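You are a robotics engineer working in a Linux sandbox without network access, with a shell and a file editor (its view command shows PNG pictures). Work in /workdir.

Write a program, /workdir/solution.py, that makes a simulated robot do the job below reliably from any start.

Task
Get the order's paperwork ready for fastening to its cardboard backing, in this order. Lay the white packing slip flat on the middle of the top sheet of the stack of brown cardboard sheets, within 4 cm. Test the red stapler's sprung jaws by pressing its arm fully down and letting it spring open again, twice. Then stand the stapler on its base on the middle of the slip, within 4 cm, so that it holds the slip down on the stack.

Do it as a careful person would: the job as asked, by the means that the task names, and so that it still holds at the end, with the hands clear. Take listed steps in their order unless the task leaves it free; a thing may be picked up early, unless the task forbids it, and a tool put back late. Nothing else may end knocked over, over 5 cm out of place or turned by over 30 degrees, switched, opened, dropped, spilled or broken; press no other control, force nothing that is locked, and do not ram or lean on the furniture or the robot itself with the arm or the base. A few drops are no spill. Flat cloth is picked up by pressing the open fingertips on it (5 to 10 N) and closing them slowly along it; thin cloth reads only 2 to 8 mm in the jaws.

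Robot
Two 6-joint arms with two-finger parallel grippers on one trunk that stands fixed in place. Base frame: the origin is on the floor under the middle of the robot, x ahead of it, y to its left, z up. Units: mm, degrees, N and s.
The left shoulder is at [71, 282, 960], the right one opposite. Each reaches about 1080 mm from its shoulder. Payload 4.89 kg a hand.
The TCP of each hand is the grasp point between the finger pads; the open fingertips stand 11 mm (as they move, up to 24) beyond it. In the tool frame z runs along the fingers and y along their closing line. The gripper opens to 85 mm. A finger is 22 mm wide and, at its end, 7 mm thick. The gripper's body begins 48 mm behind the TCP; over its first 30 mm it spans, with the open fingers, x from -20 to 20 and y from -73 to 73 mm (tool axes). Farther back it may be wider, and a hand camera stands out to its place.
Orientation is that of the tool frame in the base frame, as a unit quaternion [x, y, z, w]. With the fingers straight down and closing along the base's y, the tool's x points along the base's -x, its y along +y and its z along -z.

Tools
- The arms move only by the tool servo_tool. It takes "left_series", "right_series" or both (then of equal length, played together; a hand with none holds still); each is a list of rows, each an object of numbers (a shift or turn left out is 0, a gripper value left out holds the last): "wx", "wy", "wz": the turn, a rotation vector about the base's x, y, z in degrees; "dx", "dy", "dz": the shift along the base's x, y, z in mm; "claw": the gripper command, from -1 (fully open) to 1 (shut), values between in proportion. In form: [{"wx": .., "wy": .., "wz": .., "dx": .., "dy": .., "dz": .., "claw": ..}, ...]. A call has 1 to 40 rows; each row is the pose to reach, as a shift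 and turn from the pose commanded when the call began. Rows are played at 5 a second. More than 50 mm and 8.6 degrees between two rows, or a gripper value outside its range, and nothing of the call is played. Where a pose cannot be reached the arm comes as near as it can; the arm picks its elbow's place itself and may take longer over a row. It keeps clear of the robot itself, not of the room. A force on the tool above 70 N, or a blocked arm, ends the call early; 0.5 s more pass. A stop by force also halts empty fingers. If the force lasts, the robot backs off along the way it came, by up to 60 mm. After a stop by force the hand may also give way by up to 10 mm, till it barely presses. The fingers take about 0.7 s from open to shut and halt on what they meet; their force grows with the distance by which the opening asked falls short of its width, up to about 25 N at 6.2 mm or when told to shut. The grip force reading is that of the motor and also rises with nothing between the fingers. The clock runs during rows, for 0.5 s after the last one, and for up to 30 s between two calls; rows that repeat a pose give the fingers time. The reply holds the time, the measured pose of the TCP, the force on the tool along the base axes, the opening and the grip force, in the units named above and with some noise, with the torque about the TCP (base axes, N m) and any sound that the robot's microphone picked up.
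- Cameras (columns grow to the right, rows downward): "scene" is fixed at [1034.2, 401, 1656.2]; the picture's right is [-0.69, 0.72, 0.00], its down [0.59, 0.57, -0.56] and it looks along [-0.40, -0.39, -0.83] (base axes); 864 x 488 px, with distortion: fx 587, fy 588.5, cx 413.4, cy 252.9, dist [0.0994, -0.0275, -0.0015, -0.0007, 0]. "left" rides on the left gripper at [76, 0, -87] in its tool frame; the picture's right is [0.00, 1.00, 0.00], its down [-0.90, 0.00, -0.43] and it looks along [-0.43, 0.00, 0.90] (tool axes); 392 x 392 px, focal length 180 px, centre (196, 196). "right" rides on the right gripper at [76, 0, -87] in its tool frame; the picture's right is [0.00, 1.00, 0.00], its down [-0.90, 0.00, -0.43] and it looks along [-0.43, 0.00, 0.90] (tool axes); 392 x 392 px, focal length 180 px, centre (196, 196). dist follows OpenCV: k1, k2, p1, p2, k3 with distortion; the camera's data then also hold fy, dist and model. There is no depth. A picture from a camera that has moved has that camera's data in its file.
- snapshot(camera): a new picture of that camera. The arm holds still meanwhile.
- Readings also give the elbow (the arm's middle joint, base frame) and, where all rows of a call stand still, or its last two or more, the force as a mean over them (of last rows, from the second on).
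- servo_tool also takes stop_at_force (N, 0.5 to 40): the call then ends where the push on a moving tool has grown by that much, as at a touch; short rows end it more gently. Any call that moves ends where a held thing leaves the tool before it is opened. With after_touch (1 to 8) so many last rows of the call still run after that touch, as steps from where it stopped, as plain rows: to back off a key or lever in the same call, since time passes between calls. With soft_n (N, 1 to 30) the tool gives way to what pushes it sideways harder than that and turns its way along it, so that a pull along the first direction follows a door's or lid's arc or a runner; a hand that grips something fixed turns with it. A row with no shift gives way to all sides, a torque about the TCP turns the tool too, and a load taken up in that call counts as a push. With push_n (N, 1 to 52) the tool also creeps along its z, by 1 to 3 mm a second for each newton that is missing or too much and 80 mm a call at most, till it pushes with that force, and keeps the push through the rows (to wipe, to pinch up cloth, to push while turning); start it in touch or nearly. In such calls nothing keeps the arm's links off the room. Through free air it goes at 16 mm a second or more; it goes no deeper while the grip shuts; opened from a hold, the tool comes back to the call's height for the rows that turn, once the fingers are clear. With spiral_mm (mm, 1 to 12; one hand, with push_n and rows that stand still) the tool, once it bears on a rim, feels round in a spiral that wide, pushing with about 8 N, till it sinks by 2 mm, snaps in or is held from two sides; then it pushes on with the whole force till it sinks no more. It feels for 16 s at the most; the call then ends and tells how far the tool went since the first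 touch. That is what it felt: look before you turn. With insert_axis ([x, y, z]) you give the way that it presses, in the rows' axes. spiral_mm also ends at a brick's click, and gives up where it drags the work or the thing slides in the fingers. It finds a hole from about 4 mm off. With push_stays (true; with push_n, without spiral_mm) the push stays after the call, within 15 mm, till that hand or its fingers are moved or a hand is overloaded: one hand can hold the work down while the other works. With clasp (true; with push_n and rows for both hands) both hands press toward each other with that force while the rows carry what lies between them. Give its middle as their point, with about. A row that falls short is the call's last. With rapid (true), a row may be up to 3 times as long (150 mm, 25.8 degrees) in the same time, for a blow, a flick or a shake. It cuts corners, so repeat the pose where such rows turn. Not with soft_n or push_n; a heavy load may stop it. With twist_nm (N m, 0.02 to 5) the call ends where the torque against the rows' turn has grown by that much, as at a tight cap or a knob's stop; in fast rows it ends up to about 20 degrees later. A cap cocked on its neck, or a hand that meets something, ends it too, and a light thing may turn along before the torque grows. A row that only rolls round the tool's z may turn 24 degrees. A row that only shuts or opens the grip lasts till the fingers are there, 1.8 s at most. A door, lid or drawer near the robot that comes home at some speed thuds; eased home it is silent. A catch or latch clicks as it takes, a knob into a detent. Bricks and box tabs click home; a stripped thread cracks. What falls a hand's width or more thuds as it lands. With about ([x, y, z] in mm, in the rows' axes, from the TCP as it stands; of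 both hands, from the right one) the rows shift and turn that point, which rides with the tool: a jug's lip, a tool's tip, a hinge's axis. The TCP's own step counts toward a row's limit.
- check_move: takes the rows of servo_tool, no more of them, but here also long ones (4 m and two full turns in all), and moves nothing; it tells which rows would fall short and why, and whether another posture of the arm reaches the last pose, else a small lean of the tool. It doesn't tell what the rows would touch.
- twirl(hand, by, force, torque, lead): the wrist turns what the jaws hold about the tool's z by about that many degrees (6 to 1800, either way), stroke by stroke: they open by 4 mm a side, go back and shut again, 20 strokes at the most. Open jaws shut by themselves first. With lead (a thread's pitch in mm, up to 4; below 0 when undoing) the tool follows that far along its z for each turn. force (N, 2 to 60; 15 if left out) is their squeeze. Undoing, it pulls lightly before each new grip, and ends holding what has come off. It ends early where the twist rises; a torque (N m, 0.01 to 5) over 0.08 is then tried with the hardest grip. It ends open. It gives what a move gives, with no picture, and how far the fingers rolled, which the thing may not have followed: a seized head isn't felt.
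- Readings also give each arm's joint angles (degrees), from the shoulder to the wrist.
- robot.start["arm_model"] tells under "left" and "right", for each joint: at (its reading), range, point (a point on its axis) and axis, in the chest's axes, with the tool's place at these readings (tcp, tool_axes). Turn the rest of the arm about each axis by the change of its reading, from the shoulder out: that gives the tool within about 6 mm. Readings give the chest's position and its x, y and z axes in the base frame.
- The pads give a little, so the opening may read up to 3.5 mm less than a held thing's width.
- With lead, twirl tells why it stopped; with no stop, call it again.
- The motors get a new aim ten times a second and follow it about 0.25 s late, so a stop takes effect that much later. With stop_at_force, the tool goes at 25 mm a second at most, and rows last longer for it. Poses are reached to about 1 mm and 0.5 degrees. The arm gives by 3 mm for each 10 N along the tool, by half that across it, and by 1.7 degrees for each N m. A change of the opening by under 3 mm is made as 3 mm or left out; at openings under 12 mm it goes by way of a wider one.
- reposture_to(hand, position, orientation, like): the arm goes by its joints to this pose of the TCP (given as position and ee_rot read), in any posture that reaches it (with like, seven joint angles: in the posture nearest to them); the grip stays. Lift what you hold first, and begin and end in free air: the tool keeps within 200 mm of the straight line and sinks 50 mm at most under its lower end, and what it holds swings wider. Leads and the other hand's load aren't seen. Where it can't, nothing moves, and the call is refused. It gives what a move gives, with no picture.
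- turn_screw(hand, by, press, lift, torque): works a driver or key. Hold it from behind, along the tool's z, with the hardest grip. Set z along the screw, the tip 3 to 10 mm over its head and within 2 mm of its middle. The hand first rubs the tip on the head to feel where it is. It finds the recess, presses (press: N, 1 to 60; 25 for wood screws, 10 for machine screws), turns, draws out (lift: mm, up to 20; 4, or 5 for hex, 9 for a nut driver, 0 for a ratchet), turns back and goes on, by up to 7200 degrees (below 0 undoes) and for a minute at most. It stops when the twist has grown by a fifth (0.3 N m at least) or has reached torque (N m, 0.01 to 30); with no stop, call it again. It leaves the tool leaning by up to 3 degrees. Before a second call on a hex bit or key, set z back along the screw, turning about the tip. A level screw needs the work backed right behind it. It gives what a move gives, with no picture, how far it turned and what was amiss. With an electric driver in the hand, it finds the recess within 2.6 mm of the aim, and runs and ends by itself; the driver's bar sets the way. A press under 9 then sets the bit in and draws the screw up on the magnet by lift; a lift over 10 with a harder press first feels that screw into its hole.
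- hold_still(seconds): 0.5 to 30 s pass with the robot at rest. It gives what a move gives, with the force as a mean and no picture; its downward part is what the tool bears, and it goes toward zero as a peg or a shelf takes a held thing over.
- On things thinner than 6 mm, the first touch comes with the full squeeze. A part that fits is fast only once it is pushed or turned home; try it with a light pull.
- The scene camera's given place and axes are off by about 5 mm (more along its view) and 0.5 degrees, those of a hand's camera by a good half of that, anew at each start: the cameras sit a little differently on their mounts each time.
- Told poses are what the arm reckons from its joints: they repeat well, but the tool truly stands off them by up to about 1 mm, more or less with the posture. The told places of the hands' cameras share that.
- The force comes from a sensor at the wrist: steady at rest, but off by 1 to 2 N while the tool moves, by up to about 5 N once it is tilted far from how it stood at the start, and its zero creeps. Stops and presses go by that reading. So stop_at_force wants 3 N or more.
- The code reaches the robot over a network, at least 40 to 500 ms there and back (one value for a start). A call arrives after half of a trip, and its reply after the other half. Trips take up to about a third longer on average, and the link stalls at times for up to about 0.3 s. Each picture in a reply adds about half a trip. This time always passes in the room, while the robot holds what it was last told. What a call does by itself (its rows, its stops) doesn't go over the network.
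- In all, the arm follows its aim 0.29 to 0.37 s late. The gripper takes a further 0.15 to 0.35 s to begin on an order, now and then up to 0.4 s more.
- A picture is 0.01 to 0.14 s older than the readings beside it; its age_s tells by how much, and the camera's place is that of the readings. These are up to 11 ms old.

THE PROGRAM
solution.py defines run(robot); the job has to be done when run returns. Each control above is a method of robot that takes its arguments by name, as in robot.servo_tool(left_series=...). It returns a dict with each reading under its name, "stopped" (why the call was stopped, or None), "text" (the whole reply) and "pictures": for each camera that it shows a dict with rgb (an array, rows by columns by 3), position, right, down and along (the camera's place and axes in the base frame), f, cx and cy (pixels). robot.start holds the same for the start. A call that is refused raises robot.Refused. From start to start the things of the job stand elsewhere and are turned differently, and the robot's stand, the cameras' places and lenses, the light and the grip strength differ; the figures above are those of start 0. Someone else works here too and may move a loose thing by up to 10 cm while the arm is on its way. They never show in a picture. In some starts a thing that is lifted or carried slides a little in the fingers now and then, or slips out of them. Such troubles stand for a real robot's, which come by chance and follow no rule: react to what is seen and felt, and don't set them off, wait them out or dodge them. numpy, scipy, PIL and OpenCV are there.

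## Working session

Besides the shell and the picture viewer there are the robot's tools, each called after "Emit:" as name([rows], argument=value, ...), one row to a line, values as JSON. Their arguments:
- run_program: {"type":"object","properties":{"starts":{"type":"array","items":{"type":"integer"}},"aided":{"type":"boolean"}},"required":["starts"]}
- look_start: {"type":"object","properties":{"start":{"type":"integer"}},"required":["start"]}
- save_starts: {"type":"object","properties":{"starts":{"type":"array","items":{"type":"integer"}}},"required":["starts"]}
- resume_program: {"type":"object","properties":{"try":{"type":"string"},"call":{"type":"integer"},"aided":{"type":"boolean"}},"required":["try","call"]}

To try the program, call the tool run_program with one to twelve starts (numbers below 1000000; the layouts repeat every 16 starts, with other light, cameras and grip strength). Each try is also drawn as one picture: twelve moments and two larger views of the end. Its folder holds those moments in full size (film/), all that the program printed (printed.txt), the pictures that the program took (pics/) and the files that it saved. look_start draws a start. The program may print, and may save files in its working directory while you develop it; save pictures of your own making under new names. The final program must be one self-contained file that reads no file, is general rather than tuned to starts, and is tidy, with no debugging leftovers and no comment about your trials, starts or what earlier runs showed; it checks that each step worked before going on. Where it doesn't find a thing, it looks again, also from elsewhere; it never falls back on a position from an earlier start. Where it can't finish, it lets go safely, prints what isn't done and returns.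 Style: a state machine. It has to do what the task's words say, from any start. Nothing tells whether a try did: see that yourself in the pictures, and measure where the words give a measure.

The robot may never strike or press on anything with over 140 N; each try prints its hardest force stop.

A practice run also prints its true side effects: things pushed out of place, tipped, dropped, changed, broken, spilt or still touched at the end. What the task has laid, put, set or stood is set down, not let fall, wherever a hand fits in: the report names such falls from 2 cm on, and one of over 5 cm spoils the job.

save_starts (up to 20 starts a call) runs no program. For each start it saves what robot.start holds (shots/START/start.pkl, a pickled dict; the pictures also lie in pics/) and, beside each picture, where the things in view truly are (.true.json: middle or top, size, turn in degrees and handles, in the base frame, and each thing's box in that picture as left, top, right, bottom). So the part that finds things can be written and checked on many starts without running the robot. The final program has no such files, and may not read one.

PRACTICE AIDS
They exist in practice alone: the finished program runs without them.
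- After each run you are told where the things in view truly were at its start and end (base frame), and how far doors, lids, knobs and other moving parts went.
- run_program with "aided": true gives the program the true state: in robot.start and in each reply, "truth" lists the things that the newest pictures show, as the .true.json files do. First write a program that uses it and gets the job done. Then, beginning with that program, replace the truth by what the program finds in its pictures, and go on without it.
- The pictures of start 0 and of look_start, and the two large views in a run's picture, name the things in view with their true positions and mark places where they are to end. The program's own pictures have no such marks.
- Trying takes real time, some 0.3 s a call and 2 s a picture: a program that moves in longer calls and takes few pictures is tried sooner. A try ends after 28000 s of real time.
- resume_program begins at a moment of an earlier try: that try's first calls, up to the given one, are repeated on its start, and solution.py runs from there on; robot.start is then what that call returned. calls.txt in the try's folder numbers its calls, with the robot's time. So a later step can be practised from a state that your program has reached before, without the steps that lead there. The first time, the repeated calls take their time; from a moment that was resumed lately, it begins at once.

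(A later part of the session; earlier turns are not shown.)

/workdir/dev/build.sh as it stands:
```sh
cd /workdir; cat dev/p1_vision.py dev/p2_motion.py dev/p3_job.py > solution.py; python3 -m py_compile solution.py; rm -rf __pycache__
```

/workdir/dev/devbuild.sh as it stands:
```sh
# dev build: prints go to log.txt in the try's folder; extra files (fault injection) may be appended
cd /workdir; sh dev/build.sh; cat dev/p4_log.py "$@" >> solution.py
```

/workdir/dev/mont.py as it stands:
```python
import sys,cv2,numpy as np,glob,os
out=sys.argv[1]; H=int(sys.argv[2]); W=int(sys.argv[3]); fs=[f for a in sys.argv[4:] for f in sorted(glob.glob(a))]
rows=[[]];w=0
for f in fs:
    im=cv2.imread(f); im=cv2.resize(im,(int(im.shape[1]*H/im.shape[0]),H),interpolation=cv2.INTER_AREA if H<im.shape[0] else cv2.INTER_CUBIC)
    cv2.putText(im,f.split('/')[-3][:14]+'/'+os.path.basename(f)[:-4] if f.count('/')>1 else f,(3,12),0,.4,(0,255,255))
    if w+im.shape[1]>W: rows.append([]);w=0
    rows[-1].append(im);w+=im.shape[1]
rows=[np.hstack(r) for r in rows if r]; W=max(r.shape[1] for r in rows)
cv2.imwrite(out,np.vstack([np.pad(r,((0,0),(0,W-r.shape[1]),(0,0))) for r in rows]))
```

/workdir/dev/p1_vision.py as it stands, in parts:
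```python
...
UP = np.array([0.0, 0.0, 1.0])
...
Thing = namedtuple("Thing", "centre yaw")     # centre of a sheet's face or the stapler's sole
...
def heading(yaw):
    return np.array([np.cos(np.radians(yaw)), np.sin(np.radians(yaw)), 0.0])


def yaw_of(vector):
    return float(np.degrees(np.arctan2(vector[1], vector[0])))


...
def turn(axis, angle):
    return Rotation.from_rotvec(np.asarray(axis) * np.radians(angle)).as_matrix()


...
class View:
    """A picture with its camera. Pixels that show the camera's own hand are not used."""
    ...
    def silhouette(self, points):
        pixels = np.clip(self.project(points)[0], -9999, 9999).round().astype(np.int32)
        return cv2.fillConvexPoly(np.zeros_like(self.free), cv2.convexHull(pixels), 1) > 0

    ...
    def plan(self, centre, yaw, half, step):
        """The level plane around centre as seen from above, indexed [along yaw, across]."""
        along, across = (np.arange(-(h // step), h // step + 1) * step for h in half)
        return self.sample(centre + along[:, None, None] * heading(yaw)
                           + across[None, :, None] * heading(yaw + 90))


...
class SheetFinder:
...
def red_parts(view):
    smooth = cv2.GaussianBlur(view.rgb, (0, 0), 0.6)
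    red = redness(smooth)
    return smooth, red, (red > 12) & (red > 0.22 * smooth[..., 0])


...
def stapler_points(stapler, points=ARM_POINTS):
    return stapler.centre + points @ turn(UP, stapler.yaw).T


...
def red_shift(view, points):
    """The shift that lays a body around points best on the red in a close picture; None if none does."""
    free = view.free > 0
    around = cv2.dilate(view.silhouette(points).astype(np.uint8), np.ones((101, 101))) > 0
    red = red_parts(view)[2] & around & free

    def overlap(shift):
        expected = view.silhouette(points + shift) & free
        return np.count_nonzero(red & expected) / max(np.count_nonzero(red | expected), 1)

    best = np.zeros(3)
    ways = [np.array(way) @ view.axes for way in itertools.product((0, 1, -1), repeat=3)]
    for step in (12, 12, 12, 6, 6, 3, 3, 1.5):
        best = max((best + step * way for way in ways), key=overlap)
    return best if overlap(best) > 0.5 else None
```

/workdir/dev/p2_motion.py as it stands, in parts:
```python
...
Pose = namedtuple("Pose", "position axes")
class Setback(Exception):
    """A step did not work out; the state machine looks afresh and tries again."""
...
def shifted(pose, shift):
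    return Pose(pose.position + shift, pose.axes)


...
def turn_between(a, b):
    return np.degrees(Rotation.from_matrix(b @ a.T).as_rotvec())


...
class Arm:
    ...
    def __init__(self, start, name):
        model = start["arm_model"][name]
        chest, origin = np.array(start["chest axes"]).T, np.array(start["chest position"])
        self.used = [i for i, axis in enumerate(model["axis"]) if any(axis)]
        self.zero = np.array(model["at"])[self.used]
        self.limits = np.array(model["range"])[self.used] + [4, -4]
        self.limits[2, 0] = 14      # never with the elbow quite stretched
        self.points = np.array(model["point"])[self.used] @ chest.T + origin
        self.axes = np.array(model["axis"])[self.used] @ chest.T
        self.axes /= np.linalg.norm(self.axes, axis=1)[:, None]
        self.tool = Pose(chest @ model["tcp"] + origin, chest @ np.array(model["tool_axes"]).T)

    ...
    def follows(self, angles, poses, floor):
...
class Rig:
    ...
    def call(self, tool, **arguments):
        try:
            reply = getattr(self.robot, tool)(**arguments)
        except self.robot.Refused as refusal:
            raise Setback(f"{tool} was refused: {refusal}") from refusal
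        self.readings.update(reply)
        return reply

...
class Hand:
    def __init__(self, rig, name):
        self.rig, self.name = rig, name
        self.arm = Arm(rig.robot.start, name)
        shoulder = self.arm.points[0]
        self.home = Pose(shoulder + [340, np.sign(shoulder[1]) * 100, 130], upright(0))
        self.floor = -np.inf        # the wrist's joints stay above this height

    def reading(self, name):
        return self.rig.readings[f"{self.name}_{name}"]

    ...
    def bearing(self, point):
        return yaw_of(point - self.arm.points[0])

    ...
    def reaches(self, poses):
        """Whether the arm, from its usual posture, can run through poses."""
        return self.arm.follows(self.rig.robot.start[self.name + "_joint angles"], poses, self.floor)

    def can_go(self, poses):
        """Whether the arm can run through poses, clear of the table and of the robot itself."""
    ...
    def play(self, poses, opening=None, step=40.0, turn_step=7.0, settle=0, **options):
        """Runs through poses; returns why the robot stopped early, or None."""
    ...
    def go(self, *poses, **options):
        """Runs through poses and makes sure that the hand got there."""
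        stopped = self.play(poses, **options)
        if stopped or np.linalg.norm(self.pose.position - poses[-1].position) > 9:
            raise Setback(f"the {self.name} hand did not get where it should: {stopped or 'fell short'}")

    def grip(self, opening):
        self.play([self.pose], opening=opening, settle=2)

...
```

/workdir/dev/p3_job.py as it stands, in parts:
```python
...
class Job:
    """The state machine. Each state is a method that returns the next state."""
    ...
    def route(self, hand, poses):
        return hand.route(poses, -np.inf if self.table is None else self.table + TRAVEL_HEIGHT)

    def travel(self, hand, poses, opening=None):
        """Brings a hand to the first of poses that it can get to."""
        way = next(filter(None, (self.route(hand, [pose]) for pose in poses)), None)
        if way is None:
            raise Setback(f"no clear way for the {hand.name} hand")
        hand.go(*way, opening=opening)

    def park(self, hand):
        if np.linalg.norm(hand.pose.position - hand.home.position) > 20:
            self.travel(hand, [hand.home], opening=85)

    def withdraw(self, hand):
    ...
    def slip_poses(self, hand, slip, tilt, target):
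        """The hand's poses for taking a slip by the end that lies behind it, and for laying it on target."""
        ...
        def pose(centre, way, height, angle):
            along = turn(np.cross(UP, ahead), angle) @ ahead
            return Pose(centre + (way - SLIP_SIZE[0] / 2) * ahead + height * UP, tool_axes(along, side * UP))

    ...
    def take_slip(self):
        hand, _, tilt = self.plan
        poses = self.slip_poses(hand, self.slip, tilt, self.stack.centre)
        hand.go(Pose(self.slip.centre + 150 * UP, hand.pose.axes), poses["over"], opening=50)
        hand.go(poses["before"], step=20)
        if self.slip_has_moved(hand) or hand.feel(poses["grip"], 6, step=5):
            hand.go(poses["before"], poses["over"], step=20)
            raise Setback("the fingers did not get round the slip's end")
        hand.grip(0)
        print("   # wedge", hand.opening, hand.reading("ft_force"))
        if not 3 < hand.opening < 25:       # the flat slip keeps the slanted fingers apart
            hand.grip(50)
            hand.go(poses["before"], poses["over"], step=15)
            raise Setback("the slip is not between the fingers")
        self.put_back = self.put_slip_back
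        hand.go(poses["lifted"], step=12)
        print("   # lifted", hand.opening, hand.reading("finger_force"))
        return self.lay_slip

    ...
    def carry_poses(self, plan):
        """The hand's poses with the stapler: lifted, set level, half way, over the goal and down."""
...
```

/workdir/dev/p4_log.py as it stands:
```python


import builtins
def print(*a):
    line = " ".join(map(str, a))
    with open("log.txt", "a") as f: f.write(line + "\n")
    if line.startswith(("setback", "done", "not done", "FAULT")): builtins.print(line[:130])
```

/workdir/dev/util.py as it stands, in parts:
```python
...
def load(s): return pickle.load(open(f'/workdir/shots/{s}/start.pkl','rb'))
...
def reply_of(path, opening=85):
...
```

View /workdir/runs/014_start4/film.png

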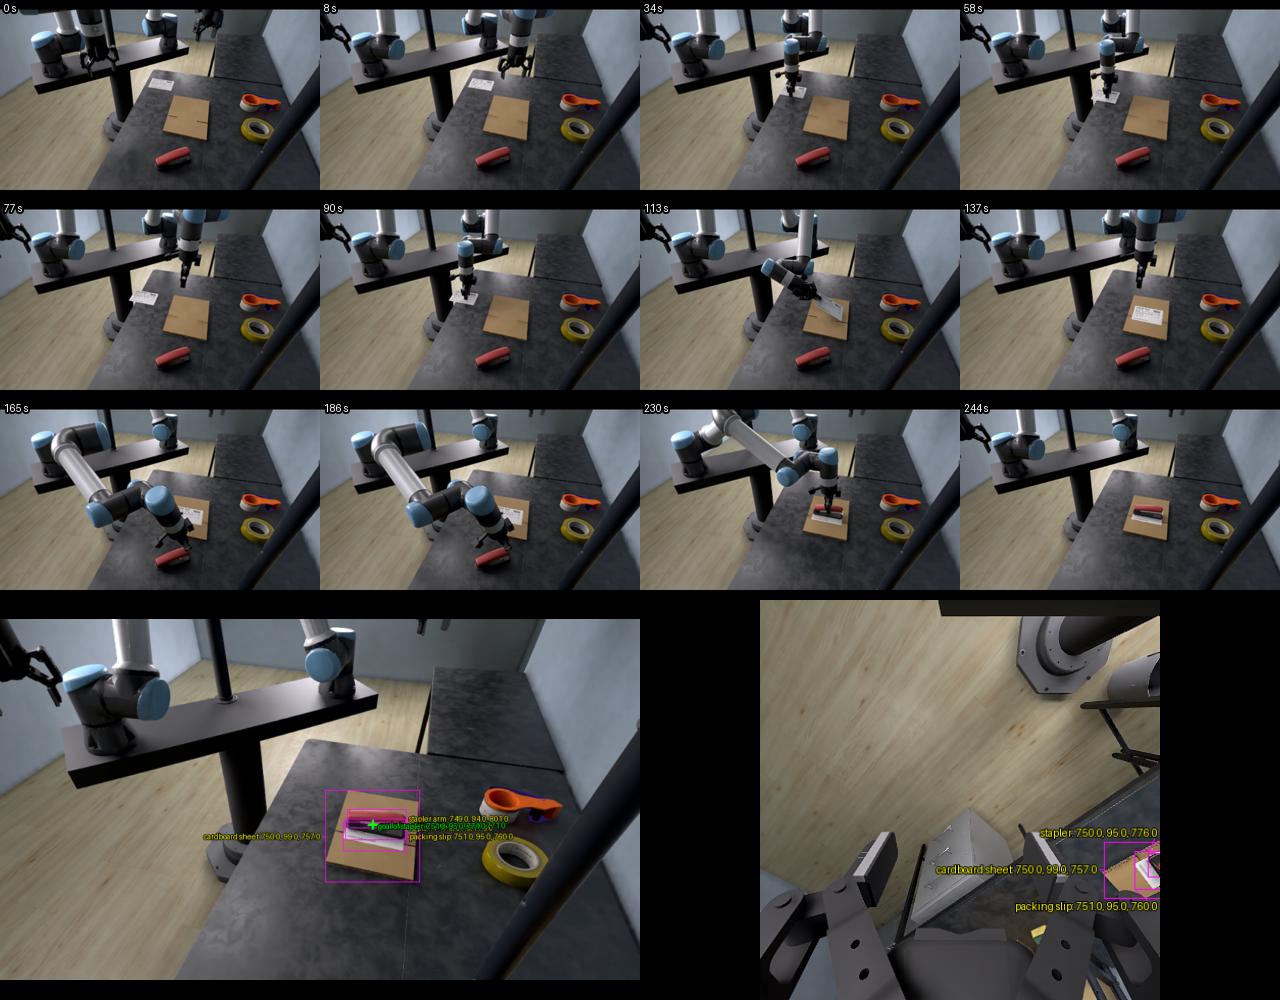

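```bash
cd /workdir && cat dev/util.py | head -60; grep -n "" runs/014_start4/calls.txt | sed -n '38,48p' | cut -c1-330; ls runs/014_start4/pics | grep png | tr '\n' ' '
```

```text
import pickle, json, numpy as np, cv2
def load(s): return pickle.load(open(f'/workdir/shots/{s}/start.pkl','rb'))
def truth(s):
    T={}
    for c in ['scene','left','right']:
        for o in json.load(open(f'/workdir/shots/{s}/pics/000_{c}.true.json'))['things']:
            if o['name']=='cardboard sheet' and o['centre'][2]<755: continue
            T[o['name']]=o
    return T
def project(p,P):
    d=np.asarray(P,float)-np.asarray(p['position'])
    z=d@np.asarray(p['along']); x=d@np.asarray(p['right'])/z; y=d@np.asarray(p['down'])/z
    if p.get('dist') is not None:
        k1,k2,p1,p2,k3=p['dist']; r2=x*x+y*y; g=1+k1*r2+k2*r2**2+k3*r2**3
        x,y=x*g+2*p1*x*y+p2*(r2+2*x*x), y*g+p1*(r2+2*y*y)+2*p2*x*y
        z=np.where(r2>1.5,-1,z)
    return np.stack([p['cx']+p['f']*x,p['cy']+p.get('fy',p['f'])*y],-1),z
def top(p,z,x0,x1,y0,y1,res):
    X,Y=np.meshgrid(np.arange(x0,x1,res),np.arange(y1,y0,-res))
    uv,d=project(p,np.stack([X,Y,np.full_like(X,z)],-1))
    uv[d<=0]=-9
    return cv2.remap(p['rgb'],uv[...,0].astype('f'),uv[...,1].astype('f'),cv2.INTER_LINEAR)
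def loadpic(path):
    p=json.load(open(path.replace('.png','.json')))
    p={k:(np.array(v) if isinstance(v,list) else v) for k,v in p.items()}
    p['rgb']=cv2.imread(path)[:,:,::-1].copy()
    return p

def reply_of(path, opening=85):
    from scipy.spatial.transform import Rotation
    p=loadpic(path); cam=path[:-4].split('_')[-1]
    r={'pictures':{cam:p}}
    if cam!='scene':
        C=np.array([p['right'],p['down'],p['along']]).T
        s,c=0.43,0.9028; n=np.hypot(s,c); s/=n;c/=n
        T=np.array([[0,1,0],[-c,0,-s],[-s,0,c]]).T
        A=C@T.T
        r[cam+'_position']=p['position']-A@np.array([76,0,-87.]); r[cam+'_ee_rot']=Rotation.from_matrix(A).as_quat(); r[cam+'_opening']=opening
    return r,cam
38:38 39.0 s servo_tool
39:39 42.8 s servo_tool
40:40 43.0 s snapshot
41:41 44.8 s servo_tool
42:42 49.0 s servo_tool
43:43 50.1 s servo_tool
44:44 50.3 s check_move
45:45 51.8 s servo_tool
46:46 52.1 s snapshot
47:47 52.6 s check_move
48:48 54.0 s servo_tool
000_left.png 000_right.png 000_scene.png 001_scene.png 002_scene.png 008_left.png 011_left.png 029_left.png 034_left.png 041_left.png 046_left.png 053_left.png 058_left.png 065_left.png 073_left.png 074_scene.png 081_left.png 086_left.png 094_left.png 098_left.png 104_scene.png 117_left.png 124_right.png 130_right.png 139_right.png 144_right.png 145_scene.png 148_right.png 154_right.png 163_right.png 166_scene.png 169_right.png 172_right.png 174_right.png 177_right.png 179_right.png 181_right.png 183_right.png 192_right.png 196_scene.png 
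```

```bash
cd /workdir && cat > dev/t5.py <<'EOF'
import sys; sys.path.insert(0,'dev'); 
from util import *
exec(open('dev/p1_vision.py').read())
st=Thing(np.array([930.0,-113.1,750.1]),80.5)
for n in (130,139):
    v=View(*reply_of(f'runs/014_start4/pics/{n}_right.png',0))
    pts=stapler_points(st); free=v.free>0
    around = cv2.dilate(v.silhouette(pts).astype(np.uint8), np.ones((101, 101))) > 0
    red = red_parts(v)[2] & around & free
    def ov(s):
        e=v.silhouette(pts+s)&free
        return np.count_nonzero(red&e)/max(np.count_nonzero(red|e),1)
    b=red_shift(v,pts)
    print(b.round(1),round(ov(b),3),[round(ov(heading(80.5)*k+[0,0,-3]),3) for k in (-60,-40,-20,-10,0,10,20,40,60)],[round(ov(heading(170.5)*k+[0,0,-3]),3) for k in (-20,-10,0,10,20)])
EOF
python dev/t5.py; python dev/mont.py /tmp/m.png 392 1200 runs/014_start4/pics/{130,139,174}_right.png
```

```text
[ 0.1 -8.4 -2.8] 0.971 [np.float64(0.785), np.float64(0.868), np.float64(0.913), np.float64(0.911), np.float64(0.912), np.float64(0.918), np.float64(0.824), np.float64(0.493), np.float64(0.302)] [np.float64(0.303), np.float64(0.598), np.float64(0.912), np.float64(0.493), np.float64(0.233)]
[ -0.6 -12.6  -3.2] 0.975 [np.float64(0.77), np.float64(0.874), np.float64(0.928), np.float64(0.932), np.float64(0.939), np.float64(0.93), np.float64(0.847), np.float64(0.505), np.float64(0.31)] [np.float64(0.3), np.float64(0.588), np.float64(0.939), np.float64(0.502), np.float64(0.244)]
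```

View /tmp/m.png

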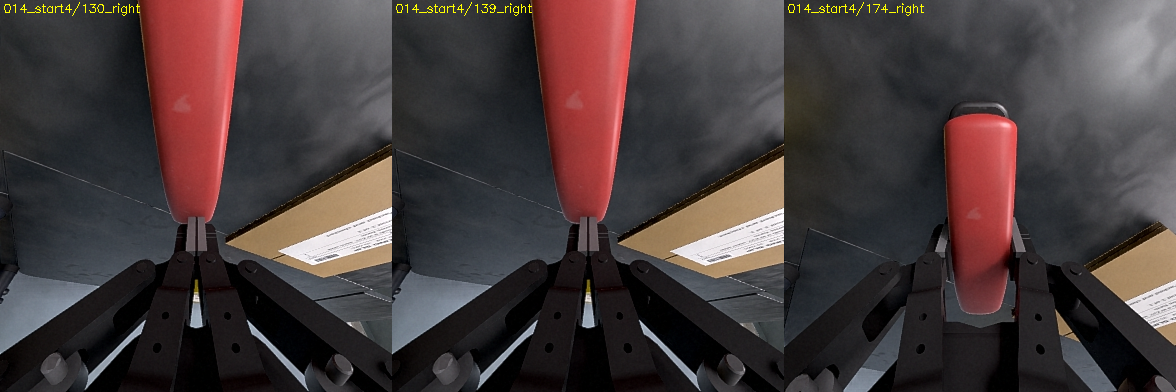

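```bash
cd /workdir && python - <<'EOF'
p='dev/p1_vision.py'
s=open(p).read()
s=s.replace('''        best = max((best + step * way for way in ways), key=overlap)
''','''        best = max((best + step * way for way in ways), key=lambda s: overlap(s) - 0.003 * np.linalg.norm(s))
''')
s=s.replace('''"""The shift that lays a body around points best on the red in a close picture; None if none does."""''','''"""The least shift that lays a body around points on the red in a close picture; None if none does."""''')
open(p,'w').write(s)
p='dev/p3_job.py'
s=open(p).read()
s=s.replace('''        hand.go(Pose(self.slip.centre + 150 * UP, hand.pose.axes), poses["over"], opening=50)
''','''        clear = Pose(self.slip.centre + 150 * UP, hand.pose.axes)
        if not hand.can_go([clear, *poses.values()]):
            self.setbacks += 1
            return self.plan_slip
        hand.go(clear, poses["over"], opening=50)
''')
open(p,'w').write(s)
EOF
python dev/t5.py | cut -c1-30; cat > dev/t6.py <<'EOF'
import sys,glob,re; sys.path.insert(0,'dev')
EOF
grep -n "carry" runs/013_start1/log.txt runs/009_start1/log.txt runs/010_start1/log.txt 2>/dev/null | cut -c1-120 | head -20
```

```text
[ 1.5 -0.1 -2.1] 0.977 [np.flo
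[ 1.5 -0.2  0. ] 0.966 [np.flo
runs/013_start1/log.txt:50: 153.5 s  carry_stapler
runs/013_start1/log.txt:51:   # carry 35.5 [0.0, -0.5, -2.7] [0. 0. 0.]
runs/013_start1/log.txt:52:   # carry 35.5 [0.0, -0.1, -2.2] [0. 0. 0.]
runs/013_start1/log.txt:53:   # carry 35.2 [-0.1, -0.2, -2.0] [-0.2 -1.3 -2.7]
runs/013_start1/log.txt:54:   # carry 35.2 [-0.3, 0.0, -2.6] [-0.3 -2.4 -4.1]
```

```bash
cd /workdir && cat > dev/f0.py <<'EOF'

import pickle
def which(robot):
    for s in range(16):
        d=pickle.load(open(f'/workdir/shots/{s}/start.pkl','rb'))
        if np.allclose(d['left_position'],robot.start['left_position'],atol=0.5): return s
_run=run
def run(robot):
    s=which(robot); faults=list(FAULTS.get(s,[]))
    print("FAULT plan",s,faults)
    def take(kind):
        if faults and faults[0][0]==kind: return faults.pop(0)
    lay=Job.lay_slip
    def lay_slip(self):
        f=take("slipdrop")
        if f:
            hand,_,tilt=self.plan
            h=self.slip_poses(hand,self.slip,tilt,self.stack.centre)["hover"]; p=hand.pose
            hand.go(Pose(p.position+(h.position-p.position)*f[1],p.axes),step=25)
            hand.grip(25); hand.grip(0)
            print("FAULT slip dropped",hand.opening)
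        return lay(self)
    Job.lay_slip=lay_slip
    down=Job.let_slip_down
    def let_slip_down(self,target):
        f=take("slipoff")
        if f:
            target=target+turn(UP,yaw_of(self.edge.inward))@np.array([f[1],f[2],0.]); print("FAULT slip laid off",f)
            hand,_,tilt=self.plan
            hand.go(self.slip_poses(hand,self.slip,tilt,target)["hover"],step=25)
        down(self,target)
        if f and len(f)>3:
            self.slip=Thing(target,self.slip.yaw); self.fake=True
    Job.let_slip_down=let_slip_down
    off=Job.offsets
    def offsets(self):
        a,b=off(self)
        if getattr(self,'fake',False):
            if self.stood: self.fake=False
            else: a=0
        return a,b
    Job.offsets=offsets
    carry=Job.carry_stapler
    def carry_stapler(self):
        f=take("stapoff")
        if f:
            g=self.plan.goal; self.plan=self.plan._replace(goal=Thing(g.centre+[f[1],f[2],0],g.yaw)); print("FAULT stapler off",f)
        f=take("stapdrop")
        if f:
            hand=self.plan.hand
            ps=self.carry_poses(self.plan)[:-1]
            k=int(f[1]); 
            for p in ps[:k+1]: hand.go(p,step=15,turn_step=5)
            if f[1]>k:
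                a,b=ps[k],ps[k+1]; t=f[1]-k
                hand.go(Pose(a.position+(b.position-a.position)*t,turn(turn_between(a.axes,b.axes),t)@a.axes),step=15,turn_step=5)
            if len(f)>2:
                p=hand.pose; hand.go(Pose(p.position+f[2]*UP,turn(p.axes[:,0],f[3])@p.axes),step=15,turn_step=5)
            hand.grip(60); hand.go(shifted(hand.pose,15*UP)); hand.grip(0)
            print("FAULT stapler dropped",hand.opening)
            raise Setback("the stapler has slid out of the fingers")
        return carry(self)
    Job.carry_stapler=carry_stapler
    _run(robot)
EOF
cat > dev/f1.py <<'EOF'
FAULTS={0:[("slipdrop",0.3),("stapdrop",1.7)],2:[("slipdrop",0.5),("stapdrop",2)],3:[("slipdrop",0.7),("stapdrop",2.3)],4:[("slipdrop",0.85),("stapdrop",2.6)],
7:[("slipoff",10,70),("stapoff",45,10)],11:[("slipoff",-10,-60,True)]}
EOF
sh dev/devbuild.sh dev/f0.py dev/f1.py
```

```text
(no output)
```

Emit:
run_program(starts=[0,2,3,4,7,11])

```text
start 0: the program ran to its end; ended at 198 s after 143 calls; force stops 0; side effects: none; picture: runs/015_start0/film.png
truly, at the start (base frame, mm): packing slip middle [438.0, 198.0, 750.0], turned 45.0 degrees; cardboard sheet middle [750.0, 170.0, 757.0], turned -45.0 degrees; stapler arm middle [924.0, -60.0, 791.0], turned to -0.0 degrees (shut 0.0, open 9.0); stapler middle [925.0, -61.0, 766.0], turned 116.0 degrees; cardboard sheet middle [750.0, 170.0, 752.0], turned -45.0 degrees; spent tape roll middle [851.0, 496.0, 769.0], turned 22.0 degrees
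truly, at the end (base frame, mm): packing slip middle [759.0, 192.0, 760.0], turned 46.0 degrees; cardboard sheet middle [749.0, 171.0, 757.0], turned -45.0 degrees; stapler arm middle [759.0, 183.0, 801.0], turned to -0.0 degrees (shut 0.0, open 9.0); stapler middle [760.0, 184.0, 776.0], turned -134.0 degrees
truly, parts that move: stapler arm turns from 0 (shut) to 9 (open) degrees: -0 at the start, -0 to 9 on the way, -0 at the end; tape dispenser guard turns from 10 (shut) to 80 (open) degrees: 0 at the start, 0 to 0 on the way, 0 at the end; order carton back flap turns from 0 (shut) to 125 (open) degrees: 104 at the start, 104 to 104 on the way, 104 at the end; order carton left flap turns from 0 (shut) to 125 (open) degrees: 97 at the start, 97 to 97 on the way, 97 at the end; order carton right flap turns from 0 (shut) to 125 (open) degrees: 110 at the start, 110 to 110 on the way, 110 at the end; order carton front flap turns from 0 (shut) to 125 (open) degrees: 100 at the start, 100 to 100 on the way, 100 at the end
FAULT plan 0 [('slipdrop', 0.3), ('stapdrop', 1.7)]
FAULT slip dropped 0.3
FAULT stapler dropped 0.0
setback: the stapler has slid out of the fingers
done: the slip lies on the stack, and the tested stapler stands on it

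start 2: the program ran to its end; ended at 202 s after 131 calls; force stops 0; side effects: none; picture: runs/015_start2/film.png
truly, at the start (base frame, mm): packing slip middle [474.0, 92.0, 750.0], turned 45.0 degrees; cardboard sheet middle [785.0, 64.0, 757.0], turned -45.0 degrees; stapler arm middle [953.0, -123.0, 791.0], turned to -0.0 degrees (shut 0.0, open 9.0); stapler middle [954.0, -123.0, 766.0], turned 146.0 degrees; spent tape roll middle [886.0, 390.0, 769.0], turned 23.0 degrees; tape dispenser guard middle [880.0, 446.0, 776.0], turned to 0.0 degrees (shut 10.0, open 80.0); tape dispenser middle [917.0, 423.0, 775.0], turned -45.0 degrees; cardboard sheet middle [785.0, 64.0, 752.0], turned -45.0 degrees; new tape roll middle [1024.0, 268.0, 767.0], turned -37.0 degrees
truly, at the end (base frame, mm): packing slip middle [788.0, 75.0, 760.0], turned 45.0 degrees; cardboard sheet middle [785.0, 65.0, 757.0], turned -45.0 degrees; stapler arm middle [785.0, 72.0, 801.0], turned to -0.0 degrees (shut 0.0, open 9.0); stapler middle [786.0, 73.0, 776.0], turned -134.0 degrees
truly, parts that move: stapler arm turns from 0 (shut) to 9 (open) degrees: -0 at the start, -0 to 9 on the way, -0 at the end; tape dispenser guard turns from 10 (shut) to 80 (open) degrees: 0 at the start, 0 to 0 on the way, 0 at the end; order carton back flap turns from 0 (shut) to 125 (open) degrees: 104 at the start, 104 to 104 on the way, 104 at the end; order carton left flap turns from 0 (shut) to 125 (open) degrees: 97 at the start, 97 to 97 on the way, 97 at the end; order carton right flap turns from 0 (shut) to 125 (open) degrees: 110 at the start, 110 to 110 on the way, 110 at the end; order carton front flap turns from 0 (shut) to 125 (open) degrees: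 100 at the start, 100 to 100 on the way, 100 at the end
FAULT plan 2 [('slipdrop', 0.5), ('stapdrop', 2)]
FAULT slip dropped 0.4
FAULT stapler dropped 0.0
setback: the stapler has slid out of the fingers
done: the slip lies on the stack, and the tested stapler stands on it

start 3: the program ran to its end; ended at 247 s after 187 calls; force stops 0; side effects: none; picture: runs/015_start3/film.png
truly, at the start (base frame, mm): packing slip middle [438.0, 57.0, 750.0], turned 45.0 degrees; cardboard sheet middle [750.0, 29.0, 757.0], turned -45.0 degrees; stapler arm middle [942.0, -188.0, 791.0], turned to -0.0 degrees (shut 0.0, open 9.0); stapler middle [942.0, -186.0, 766.0], turned -83.0 degrees; cardboard sheet middle [750.0, 29.0, 752.0], turned -45.0 degrees; spent tape roll middle [851.0, 354.0, 769.0], turned 23.0 degrees; tape dispenser guard middle [845.0, 411.0, 776.0], turned to 0.0 degrees (shut 10.0, open 80.0); tape dispenser middle [882.0, 387.0, 775.0], turned -45.0 degrees; new tape roll middle [989.0, 232.0, 767.0], turned -37.0 degrees; tape dispenser roller middle [916.0, 413.0, 775.0], turned to -0.0 degrees (shut 0.0, open 360.0)
truly, at the end (base frame, mm): packing slip middle [760.0, 40.0, 760.0], turned 45.0 degrees; cardboard sheet middle [751.0, 29.0, 757.0], turned -45.0 degrees; stapler arm middle [756.0, 41.0, 801.0], turned to -0.0 degrees (shut 0.0, open 9.0); stapler middle [757.0, 42.0, 776.0], turned -135.0 degrees
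truly, parts that move: stapler arm turns from 0 (shut) to 9 (open) degrees: -0 at the start, -0 to 9 on the way, -0 at the end; tape dispenser guard turns from 10 (shut) to 80 (open) degrees: 0 at the start, 0 to 0 on the way, 0 at the end; tape dispenser roller turns from 0 (shut) to 360 (open) degrees: -0 at the start, -0 to -0 on the way, -0 at the end
FAULT plan 3 [('slipdrop', 0.7), ('stapdrop', 2.3)]
FAULT slip dropped 0.4
setback: the stapler's arm is not up under the fingertips
FAULT stapler dropped 0.0
setback: the stapler has slid out of the fingers
done: the slip lies on the stack, and the tested stapler stands on it

start 4: the program ran to its end; ended at 241 s after 173 calls; force stops 0; side effects: none; picture: runs/015_start4/film.png
truly, at the start (base frame, mm): packing slip middle [438.0, 127.0, 750.0], turned 45.0 degrees; cardboard sheet middle [750.0, 99.0, 757.0], turned -45.0 degrees; stapler arm middle [932.0, -118.0, 791.0], turned to -0.0 degrees (shut 0.0, open 9.0); stapler middle [933.0, -117.0, 766.0], turned -100.0 degrees; cardboard sheet middle [750.0, 99.0, 752.0], turned -45.0 degrees; spent tape roll middle [851.0, 425.0, 769.0], turned 22.0 degrees; tape dispenser guard middle [845.0, 481.0, 776.0], turned to 0.0 degrees (shut 10.0, open 80.0)
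truly, at the end (base frame, mm): packing slip middle [760.0, 117.0, 760.0], turned 46.0 degrees; cardboard sheet middle [751.0, 100.0, 757.0], turned -45.0 degrees; stapler arm middle [759.0, 116.0, 801.0], turned to -0.0 degrees (shut 0.0, open 9.0); stapler middle [760.0, 117.0, 776.0], turned -134.0 degrees
truly, parts that move: stapler arm turns from 0 (shut) to 9 (open) degrees: -0 at the start, -0 to 9 on the way, -0 at the end; tape dispenser guard turns from 10 (shut) to 80 (open) degrees: 0 at the start, 0 to 0 on the way, 0 at the end; tape dispenser roller turns from 0 (shut) to 360 (open) degrees: -0 at the start, -0 to -0 on the way, -0 at the end
FAULT plan 4 [('slipdrop', 0.85), ('stapdrop', 2.6)]
FAULT slip dropped 0.4
FAULT stapler dropped 0.0
setback: the stapler has slid out of the fingers
done: the slip lies on the stack, and the tested stapler stands on it

start 7: the program ran to its end; ended at 260 s after 131 calls; force stops 0; side effects: none; picture: runs/015_start7/film.png
truly, at the start (base frame, mm): packing slip middle [474.0, 163.0, 750.0], turned 45.0 degrees; cardboard sheet middle [785.0, 134.0, 757.0], turned -45.0 degrees; stapler arm middle [953.0, -68.0, 791.0], turned to -0.0 degrees (shut 0.0, open 9.0); stapler middle [952.0, -67.0, 766.0], turned -47.0 degrees; cardboard sheet middle [785.0, 134.0, 752.0], turned -45.0 degrees
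truly, at the end (base frame, mm): packing slip middle [785.0, 137.0, 760.0], turned 45.0 degrees; cardboard sheet middle [786.0, 134.0, 757.0], turned -45.0 degrees; stapler arm middle [825.0, 139.0, 801.0], turned to -0.0 degrees (shut 0.0, open 9.0); stapler middle [826.0, 140.0, 776.0], turned -135.0 degrees; cardboard sheet middle [786.0, 134.0, 752.0], turned -45.0 degrees; new tape roll middle [1025.0, 338.0, 767.0], turned -37.0 degrees; spent tape roll middle [886.0, 460.0, 769.0], turned 22.0 degrees; tape dispenser middle [917.0, 493.0, 775.0], turned -45.0 degrees; tape dispenser guard middle [880.0, 516.0, 776.0], turned to 0.0 degrees (shut 10.0, open 80.0); tape dispenser roller middle [951.0, 518.0, 775.0], turned to -0.0 degrees (shut 0.0, open 360.0)
truly, parts that move: stapler arm turns from 0 (shut) to 9 (open) degrees: -0 at the start, -0 to 9 on the way, -0 at the end; tape dispenser guard turns from 10 (shut) to 80 (open) degrees: 0 at the start, 0 to 0 on the way, 0 at the end; tape dispenser roller turns from 0 (shut) to 360 (open) degrees: -0 at the start, -0 to -0 on the way, -0 at the end; order carton back flap turns from 0 (shut) to 125 (open) degrees: 104 at the start, 104 to 104 on the way, 104 at the end; order carton left flap turns from 0 (shut) to 125 (open) degrees: 97 at the start, 97 to 97 on the way, 97 at the end; order carton right flap turns from 0 (shut) to 125 (open) degrees: 110 at the start, 110 to 110 on the way, 110 at the end
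FAULT plan 7 [('slipoff', 10, 70), ('stapoff', 45, 10)]
FAULT slip laid off ('slipoff', 10, 70)
FAULT stapler off ('stapoff', 45, 10)
setback: the left hand did not get where it should: fell short
setback: no clear way for the left hand
setback: no clear way for the left hand
setback: no clear way for the left hand
setback: no clear way for the left hand
setback: no clear way for the left hand
setback: no clear way for the left hand
setback: no clear way for the left hand
setback: no clear way for the left hand
setback: no clear way for the left hand
setback: no clear way for the left hand
setback: no clear way for the left hand
setback: no clear way for the left hand
setback: no clear way for the left hand
setback: no clear way for the left hand
setback: no clear way for the left hand
setback: no clear way for the left hand
setback: no clear way for the left hand
not done: stand the stapler on the slip

start 11: the program ran to its end; ended at 330 s after 253 calls; force stops 0; side effects: none; picture: runs/015_start11/film.png
truly, at the start (base frame, mm): packing slip middle [438.0, 57.0, 750.0], turned 45.0 degrees; cardboard sheet middle [750.0, 28.0, 757.0], turned -45.0 degrees; stapler arm middle [917.0, -173.0, 791.0], turned to -0.0 degrees (shut 0.0, open 9.0); stapler middle [917.0, -175.0, 766.0], turned 104.0 degrees; cardboard sheet middle [750.0, 28.0, 752.0], turned -45.0 degrees
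truly, at the end (base frame, mm): packing slip middle [751.0, 26.0, 760.0], turned 46.0 degrees; cardboard sheet middle [751.0, 28.0, 757.0], turned -45.0 degrees; stapler arm middle [747.0, 23.0, 801.0], turned to -0.0 degrees (shut 0.0, open 9.0); stapler middle [748.0, 24.0, 776.0], turned -135.0 degrees
truly, parts that move: stapler arm turns from 0 (shut) to 9 (open) degrees: -0 at the start, -0 to 9 on the way, -0 at the end; tape dispenser guard turns from 10 (shut) to 80 (open) degrees: 0 at the start, 0 to 0 on the way, 0 at the end; tape dispenser roller turns from 0 (shut) to 360 (open) degrees: -0 at the start, -0 to -0 on the way, -0 at the end
FAULT plan 11 [('slipoff', -10, -60, True)]
FAULT slip laid off ('slipoff', -10, -60, True)
setback: the stapler is not between the fingers
done: the slip lies on the stack, and the tested stapler stands on it
```

```bash
cd /workdir && sed -n '/slip laid off/,$p' runs/015_start7/log.txt | cut -c1-150 | head -70; echo ======; sed -n '/test_stapler/,/take_stapler/p' runs/015_start3/log.txt | cut -c1-150 | head -24; echo =====; sed -n '/slip laid off/,$p' runs/015_start11/log.txt | grep -v "# down\|# carry\|# top" | cut -c1-150 | head -70
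```

```text
FAULT slip laid off ('slipoff', 10, 70)
   # lay touch -1.4
  81.9 s  review
   # stapler left [965.6 -82.8 750.1] [965.7 -82.8 750. ] -55.1 misfit 0.28 size 119 whole 0.52
slip 74 mm from the stack's middle, stapler 335 mm from the slip's
  87.1 s  shift_slip
   # shift left [744. 194. 760.] [744. 194. 760.] [ 39. -58.   0.] 52.0
   # close [-3.7 -2.4  0. ]
   # shift left [770. 156. 760.] [770. 156. 760.] [ 19. -29.   0.] 52.0
   # close [-1.   0.1  0. ]
 152.7 s  review
   # stapler right [959.7 -85.  750. ] [959.7 -85.  750. ] -57.7 misfit 0.4 size 121 whole 0.54
slip 5 mm from the stack's middle, stapler 262 mm from the slip's
 156.5 s  test_stapler
   # stapler left [948.8 -67.6 748.9] [948.  -66.8 750. ] 132.3 misfit 0.45 size 92 whole 1.0
   # press with left [ 0.27 -0.3  -0.91]
   # top -5.8 3.3
   # red shift [-6.5  7.1  0.3]
   # down 13.1 4.4 None
   # down 15.6 7.7 None
   # down 15.7 12.7 None
   # down 15.8 18.5 None
the stapler's arm went down by 16 mm to its stop
   # top -5.8 2.7
   # red shift [-4.9  5.5 -1.6]
   # down 13.5 4.7 None
   # down 15.8 7.4 None
   # down 15.9 13.1 None
the stapler's arm went down by 16 mm to its stop
   # top -5.5 2.9
   # red shift [-2.6  2.9 -4.6]
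 219.2 s  take_stapler
   # stapler left [949.5 -68.4 748.7] [948.3 -67.1 750. ] 131.9 misfit 0.45 size 80 whole 1.0
   # grip with left [ 0.36 -0.39 -0.85] roll -0.0 spin -87
   # red shift [-0.5  0.6 -1.3]
   # gripped 35.6 [0.3, 0.6, 2.7]
 232.1 s  carry_stapler
FAULT stapler off ('stapoff', 45, 10)
   # carry 35.1 [-0.6, -0.7, -3.2] [0. 0. 0.]
   # carry 35.1 [0.4, -0.8, -2.6] [0. 0. 0.]
   # carry 35.1 [-0.2, -1.6, -2.5] [-0.  -1.3 -0.8]
   # carry 35.1 [-1.1, -1.4, -2.3] [-0.6 -0.6  1.3]
   # down 0.5 4.3
setback: the left hand did not get where it should: fell short
 257.8 s  recover
 259.4 s  review
setback: no clear way for the left hand
 259.4 s  recover
 259.4 s  review
setback: no clear way for the left hand
 259.4 s  recover
 259.4 s  review
setback: no clear way for the left hand
 259.4 s  recover
 259.4 s  review
setback: no clear way for the left hand
 259.4 s  recover
 259.4 s  review
setback: no clear way for the left hand
 259.4 s  recover
 259.4 s  review
setback: no clear way for the left hand
 259.4 s  recover
 259.4 s  review
setback: no clear way for the left hand
 259.4 s  recover
 259.4 s  review
setback: no clear way for the left hand
 259.4 s  recover
 259.4 s  review
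======
 123.2 s  test_stapler
   # stapler right [ 941.7 -188.5  758.1] [ 942.1 -185.7  750.6] 96.9 misfit 0.82 size 129 whole 1.0
   # press with right [ 0.1   0.01 -0.99]
   # top -6.8 -0.1
setback: the stapler's arm is not up under the fingertips
 143.0 s  recover
 145.2 s  review
   # stapler scene [ 894.3 -191.1  750.9] [ 894.2 -191.   750.6] 70.0 misfit 0.23 size 83 whole 1.0
slip 22 mm from the stack's middle, stapler 268 mm from the slip's
 148.3 s  test_stapler
   # stapler right [ 892.  -198.1  758.2] [ 892.9 -195.6  750.6] 70.0 misfit 0.82 size 129 whole 1.0
   # press with right [ 0.  0. -1.]
   # top -5.7 4.2
   # red shift [0.  0.1 6.7]
   # down 12.6 6.3 None
   # down 12.7 14.3 None
the stapler's arm went down by 13 mm to its stop
   # top -5.1 4.2
   # red shift [0.  0.1 6.7]
   # down 12.6 5.8 None
   # down 12.8 11.9 None
   # down 12.9 19.2 None
the stapler's arm went down by 13 mm to its stop
   # top -4.5 3.3
=====
FAULT slip laid off ('slipoff', -10, -60, True)
   # lay touch -1.0
 108.5 s  review
   # stapler scene [ 917.8 -172.2  750.7] [ 917.7 -172.2  750.4] -76.8 misfit 0.28 size 93 whole 1.0
slip 0 mm from the stack's middle, stapler 205 mm from the slip's
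 113.0 s  test_stapler
   # stapler right [ 915.8 -174.7  747.3] [ 916.1 -175.9  750.4] -76.1 misfit 0.53 size 113 whole 1.0
   # press with right [ 0.  0. -1.]
   # red shift [ 2.3 -3.  -3.3]
the stapler's arm went down by 13 mm to its stop
   # red shift [ 2.2 -2.9  0.1]
the stapler's arm went down by 13 mm to its stop
   # red shift [ 1.9 -1.7 -6. ]
 160.0 s  take_stapler
   # stapler right [ 916.1 -173.6  747.8] [ 916.3 -174.6  750.4] -75.9 misfit 0.49 size 112 whole 1.0
   # grip with right [ 0.  0. -1.] roll 0.0 spin -59
setback: the stapler is not between the fingers
 166.1 s  recover
 168.2 s  review
   # stapler scene [ 898.5 -243.8  751. ] [ 898.2 -244.   750.4] -68.0 misfit 0.28 size 95 whole 1.0
slip 0 mm from the stack's middle, stapler 255 mm from the slip's
 171.3 s  take_stapler
   # stapler right [ 896.3 -247.7  750.6] [ 896.4 -247.7  750.4] -67.8 misfit 0.24 size 120 whole 1.0
   # grip with right [ 0.  0. -1.] roll 0.0 spin 112
   # red shift [ 1.4  0.6 -0. ]
   # gripped 35.1 [1.1, -0.2, 2.9]
 184.2 s  carry_stapler
 204.6 s  review
   # stapler right [794.   -9.7 758.8] [793.1 -10.1 760.4] 44.6 misfit 0.28 size 92 whole 1.0
slip 60 mm from the stack's middle, stapler 1 mm from the slip's
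 206.1 s  take_stapler
   # stapler right [794.1 -10.3 759.2] [793.8 -10.7 760.4] 44.8 misfit 0.29 size 121 whole 1.0
   # grip with right [ 0.  0. -1.] roll -0.0 spin 0
   # red shift [ 0.5  0.5 -1.4]
   # gripped 35.1 [0.9, -0.7, 0.4]
 214.7 s  carry_stapler
 232.4 s  review
   # stapler right [529.4 -20.7 750.1] [529.6 -20.8 750.4] 45.7 misfit 0.59 size 172 whole 0.54
slip 60 mm from the stack's middle, stapler 264 mm from the slip's
 234.7 s  shift_slip
   # shift right [794. -12. 760.] [794. -12. 760.] [-53.  46.   0.] 52.0
   # close [ 2.3 -0.3  0. ]
   # shift right [763.  19. 760.] [763.  19. 760.] [-18.  10.   0.] 52.0
   # close [ 0.1 -0.8  0. ]
 286.7 s  review
   # stapler left [526.9 -19.5 750.2] [527.1 -19.6 750.4] 45.8 misfit 0.58 size 173 whole 0.54
slip 2 mm from the stack's middle, stapler 225 mm from the slip's
 289.6 s  take_stapler
   # stapler right [529.2 -20.9 748.3] [528.6 -21.4 750.4] 44.7 misfit 0.49 size 120 whole 1.0
   # grip with right [ 0.  0. -1.] roll -0.0 spin 0
   # red shift [0. 0. 0.]
   # gripped 35.1 [0.3, -0.4, 0.6]
 305.8 s  carry_stapler
 322.8 s  review
   # stapler right [748.8  26.9 759.1] [748.3  26.5 760.4] 44.8 misfit 0.33 size 93 whole 1.0
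slip 2 mm from the stack's middle, stapler 2 mm from the slip's
 324.7 s  finish
   # stapler scene [748.9  30.6 758.4] [750.4  30.6 760.4] 44.6 misfit 0.58 size 82 whole 1.0
   # last [True, True, True] [3. 3.]
done: the slip lies on the stack, and the tested stapler stands on it
```

View /workdir/runs/015_start7/film.png

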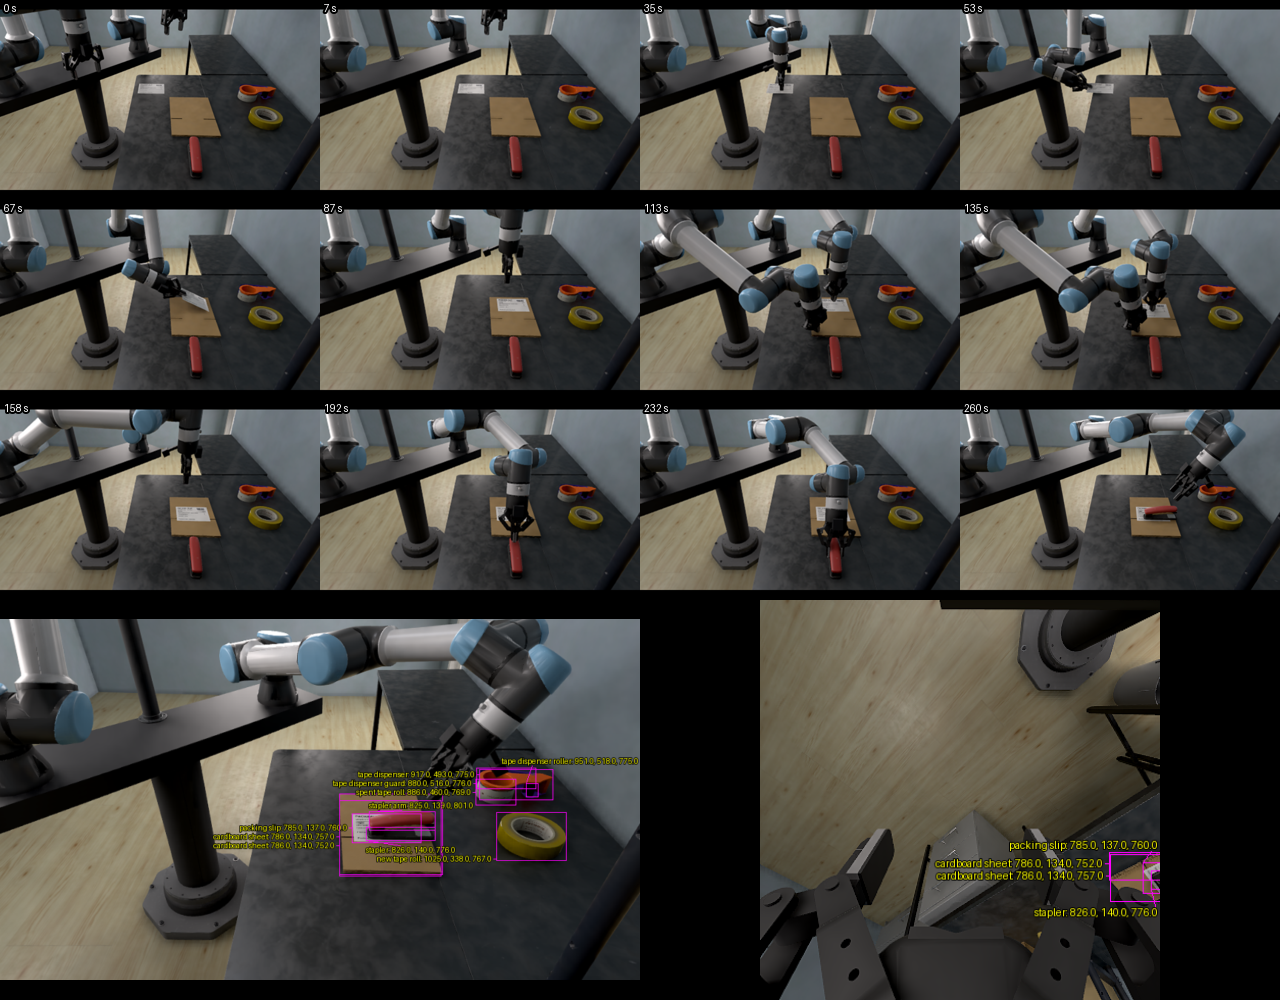

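```bash
cd /workdir && python - <<'EOF'
import pickle,numpy as np
for s in (0,7,14):
    d=pickle.load(open(f'shots/{s}/start.pkl','rb'))
    print(d['left_joint angles'],d['right_joint angles'],d['left_ee_rot'])
print(d['arm_model']['left']['range'])
p='dev/p2_motion.py'
s=open(p).read()
s=s.replace('''        self.floor = -np.inf        # the wrist's joints stay above this height
''','''        self.posture = np.array(rig.robot.start[name + "_joint angles"], float)     # the usual one
        self.floor = -np.inf        # the wrist's joints stay above this height
''')
s=s.replace('''return self.arm.follows(self.rig.robot.start[self.name + "_joint angles"], poses, self.floor)''','''return self.arm.follows(self.posture, poses, self.floor)''')
s=s.replace('''    def grip(self, opening):
''','''    def is_home(self):
        wound_up = np.abs(self.reading("joint angles") - self.posture).max() > 150
        return np.linalg.norm(self.pose.position - self.home.position) < 20 and not wound_up

    def unwind(self):
        """Goes home by the joints, for an arm that is too stretched or wound up for straight ways."""
        self.play([shifted(self.pose, 90 * (UP - heading(self.bearing(self.pose.position))))], opening=85)
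        self.rig.call("reposture_to", hand=self.name, position=self.home.position.tolist(),
                      orientation=Rotation.from_matrix(self.home.axes).as_quat().tolist(), like=self.posture.tolist())

    def grip(self, opening):
''')
open(p,'w').write(s)
p='dev/p3_job.py'
s=open(p).read()
s=s.replace('''        if np.linalg.norm(hand.pose.position - hand.home.position) > 20:
            self.travel(hand, [hand.home], opening=85)
''','''        way = None if hand.is_home() else self.route(hand, [hand.home])
        if way:
            hand.go(*way, opening=85)
        if not hand.is_home():
            hand.unwind()
''')
open(p,'w').write(s)
s=open('dev/f0.py').read()
s=s.replace("hand.grip(25); hand.grip(0)","hand.grip(75); hand.grip(0)")
open('dev/f0.py','w').write(s)
EOF
cat > dev/f1.py <<'EOF'
FAULTS={0:[("slipdrop",0.2)],2:[("slipdrop",0.45)],12:[("slipdrop",0.65)],13:[("slipdrop",0.85)],6:[("slipdrop",0.0)],
7:[("slipoff",10,70),("stapoff",45,10)]}
EOF
sh dev/devbuild.sh dev/f0.py dev/f1.py
```

```text
[-4.6, 3.1, 0.0, 101.7, 104.8, 90.0, -4.6] [10.3, 2.1, 0.0, 101.7, 103.7, 90.0, 10.3] [0.0, 1.0, 0.0, 0.0]
[7.6, 6.4, 0.0, 92.3, 98.6, 90.0, 7.5] [9.3, 3.3, 0.0, 108.5, 111.7, 90.0, 9.3] [0.0, 1.0, 0.0, -0.001]
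[4.2, 21.2, 0.0, 83.8, 105.0, 90.0, 4.2] [0.4, 12.0, 0.0, 96.4, 108.3, 90.0, 0.4] [0.001, 1.0, 0.0, 0.0]
[[-170.0, 170.0], [-95.0, 112.0], [0.0, 0.0], [2.0, 164.0], [-66.0, 273.0], [-170.0, 170.0], [-175.0, 175.0]]
```

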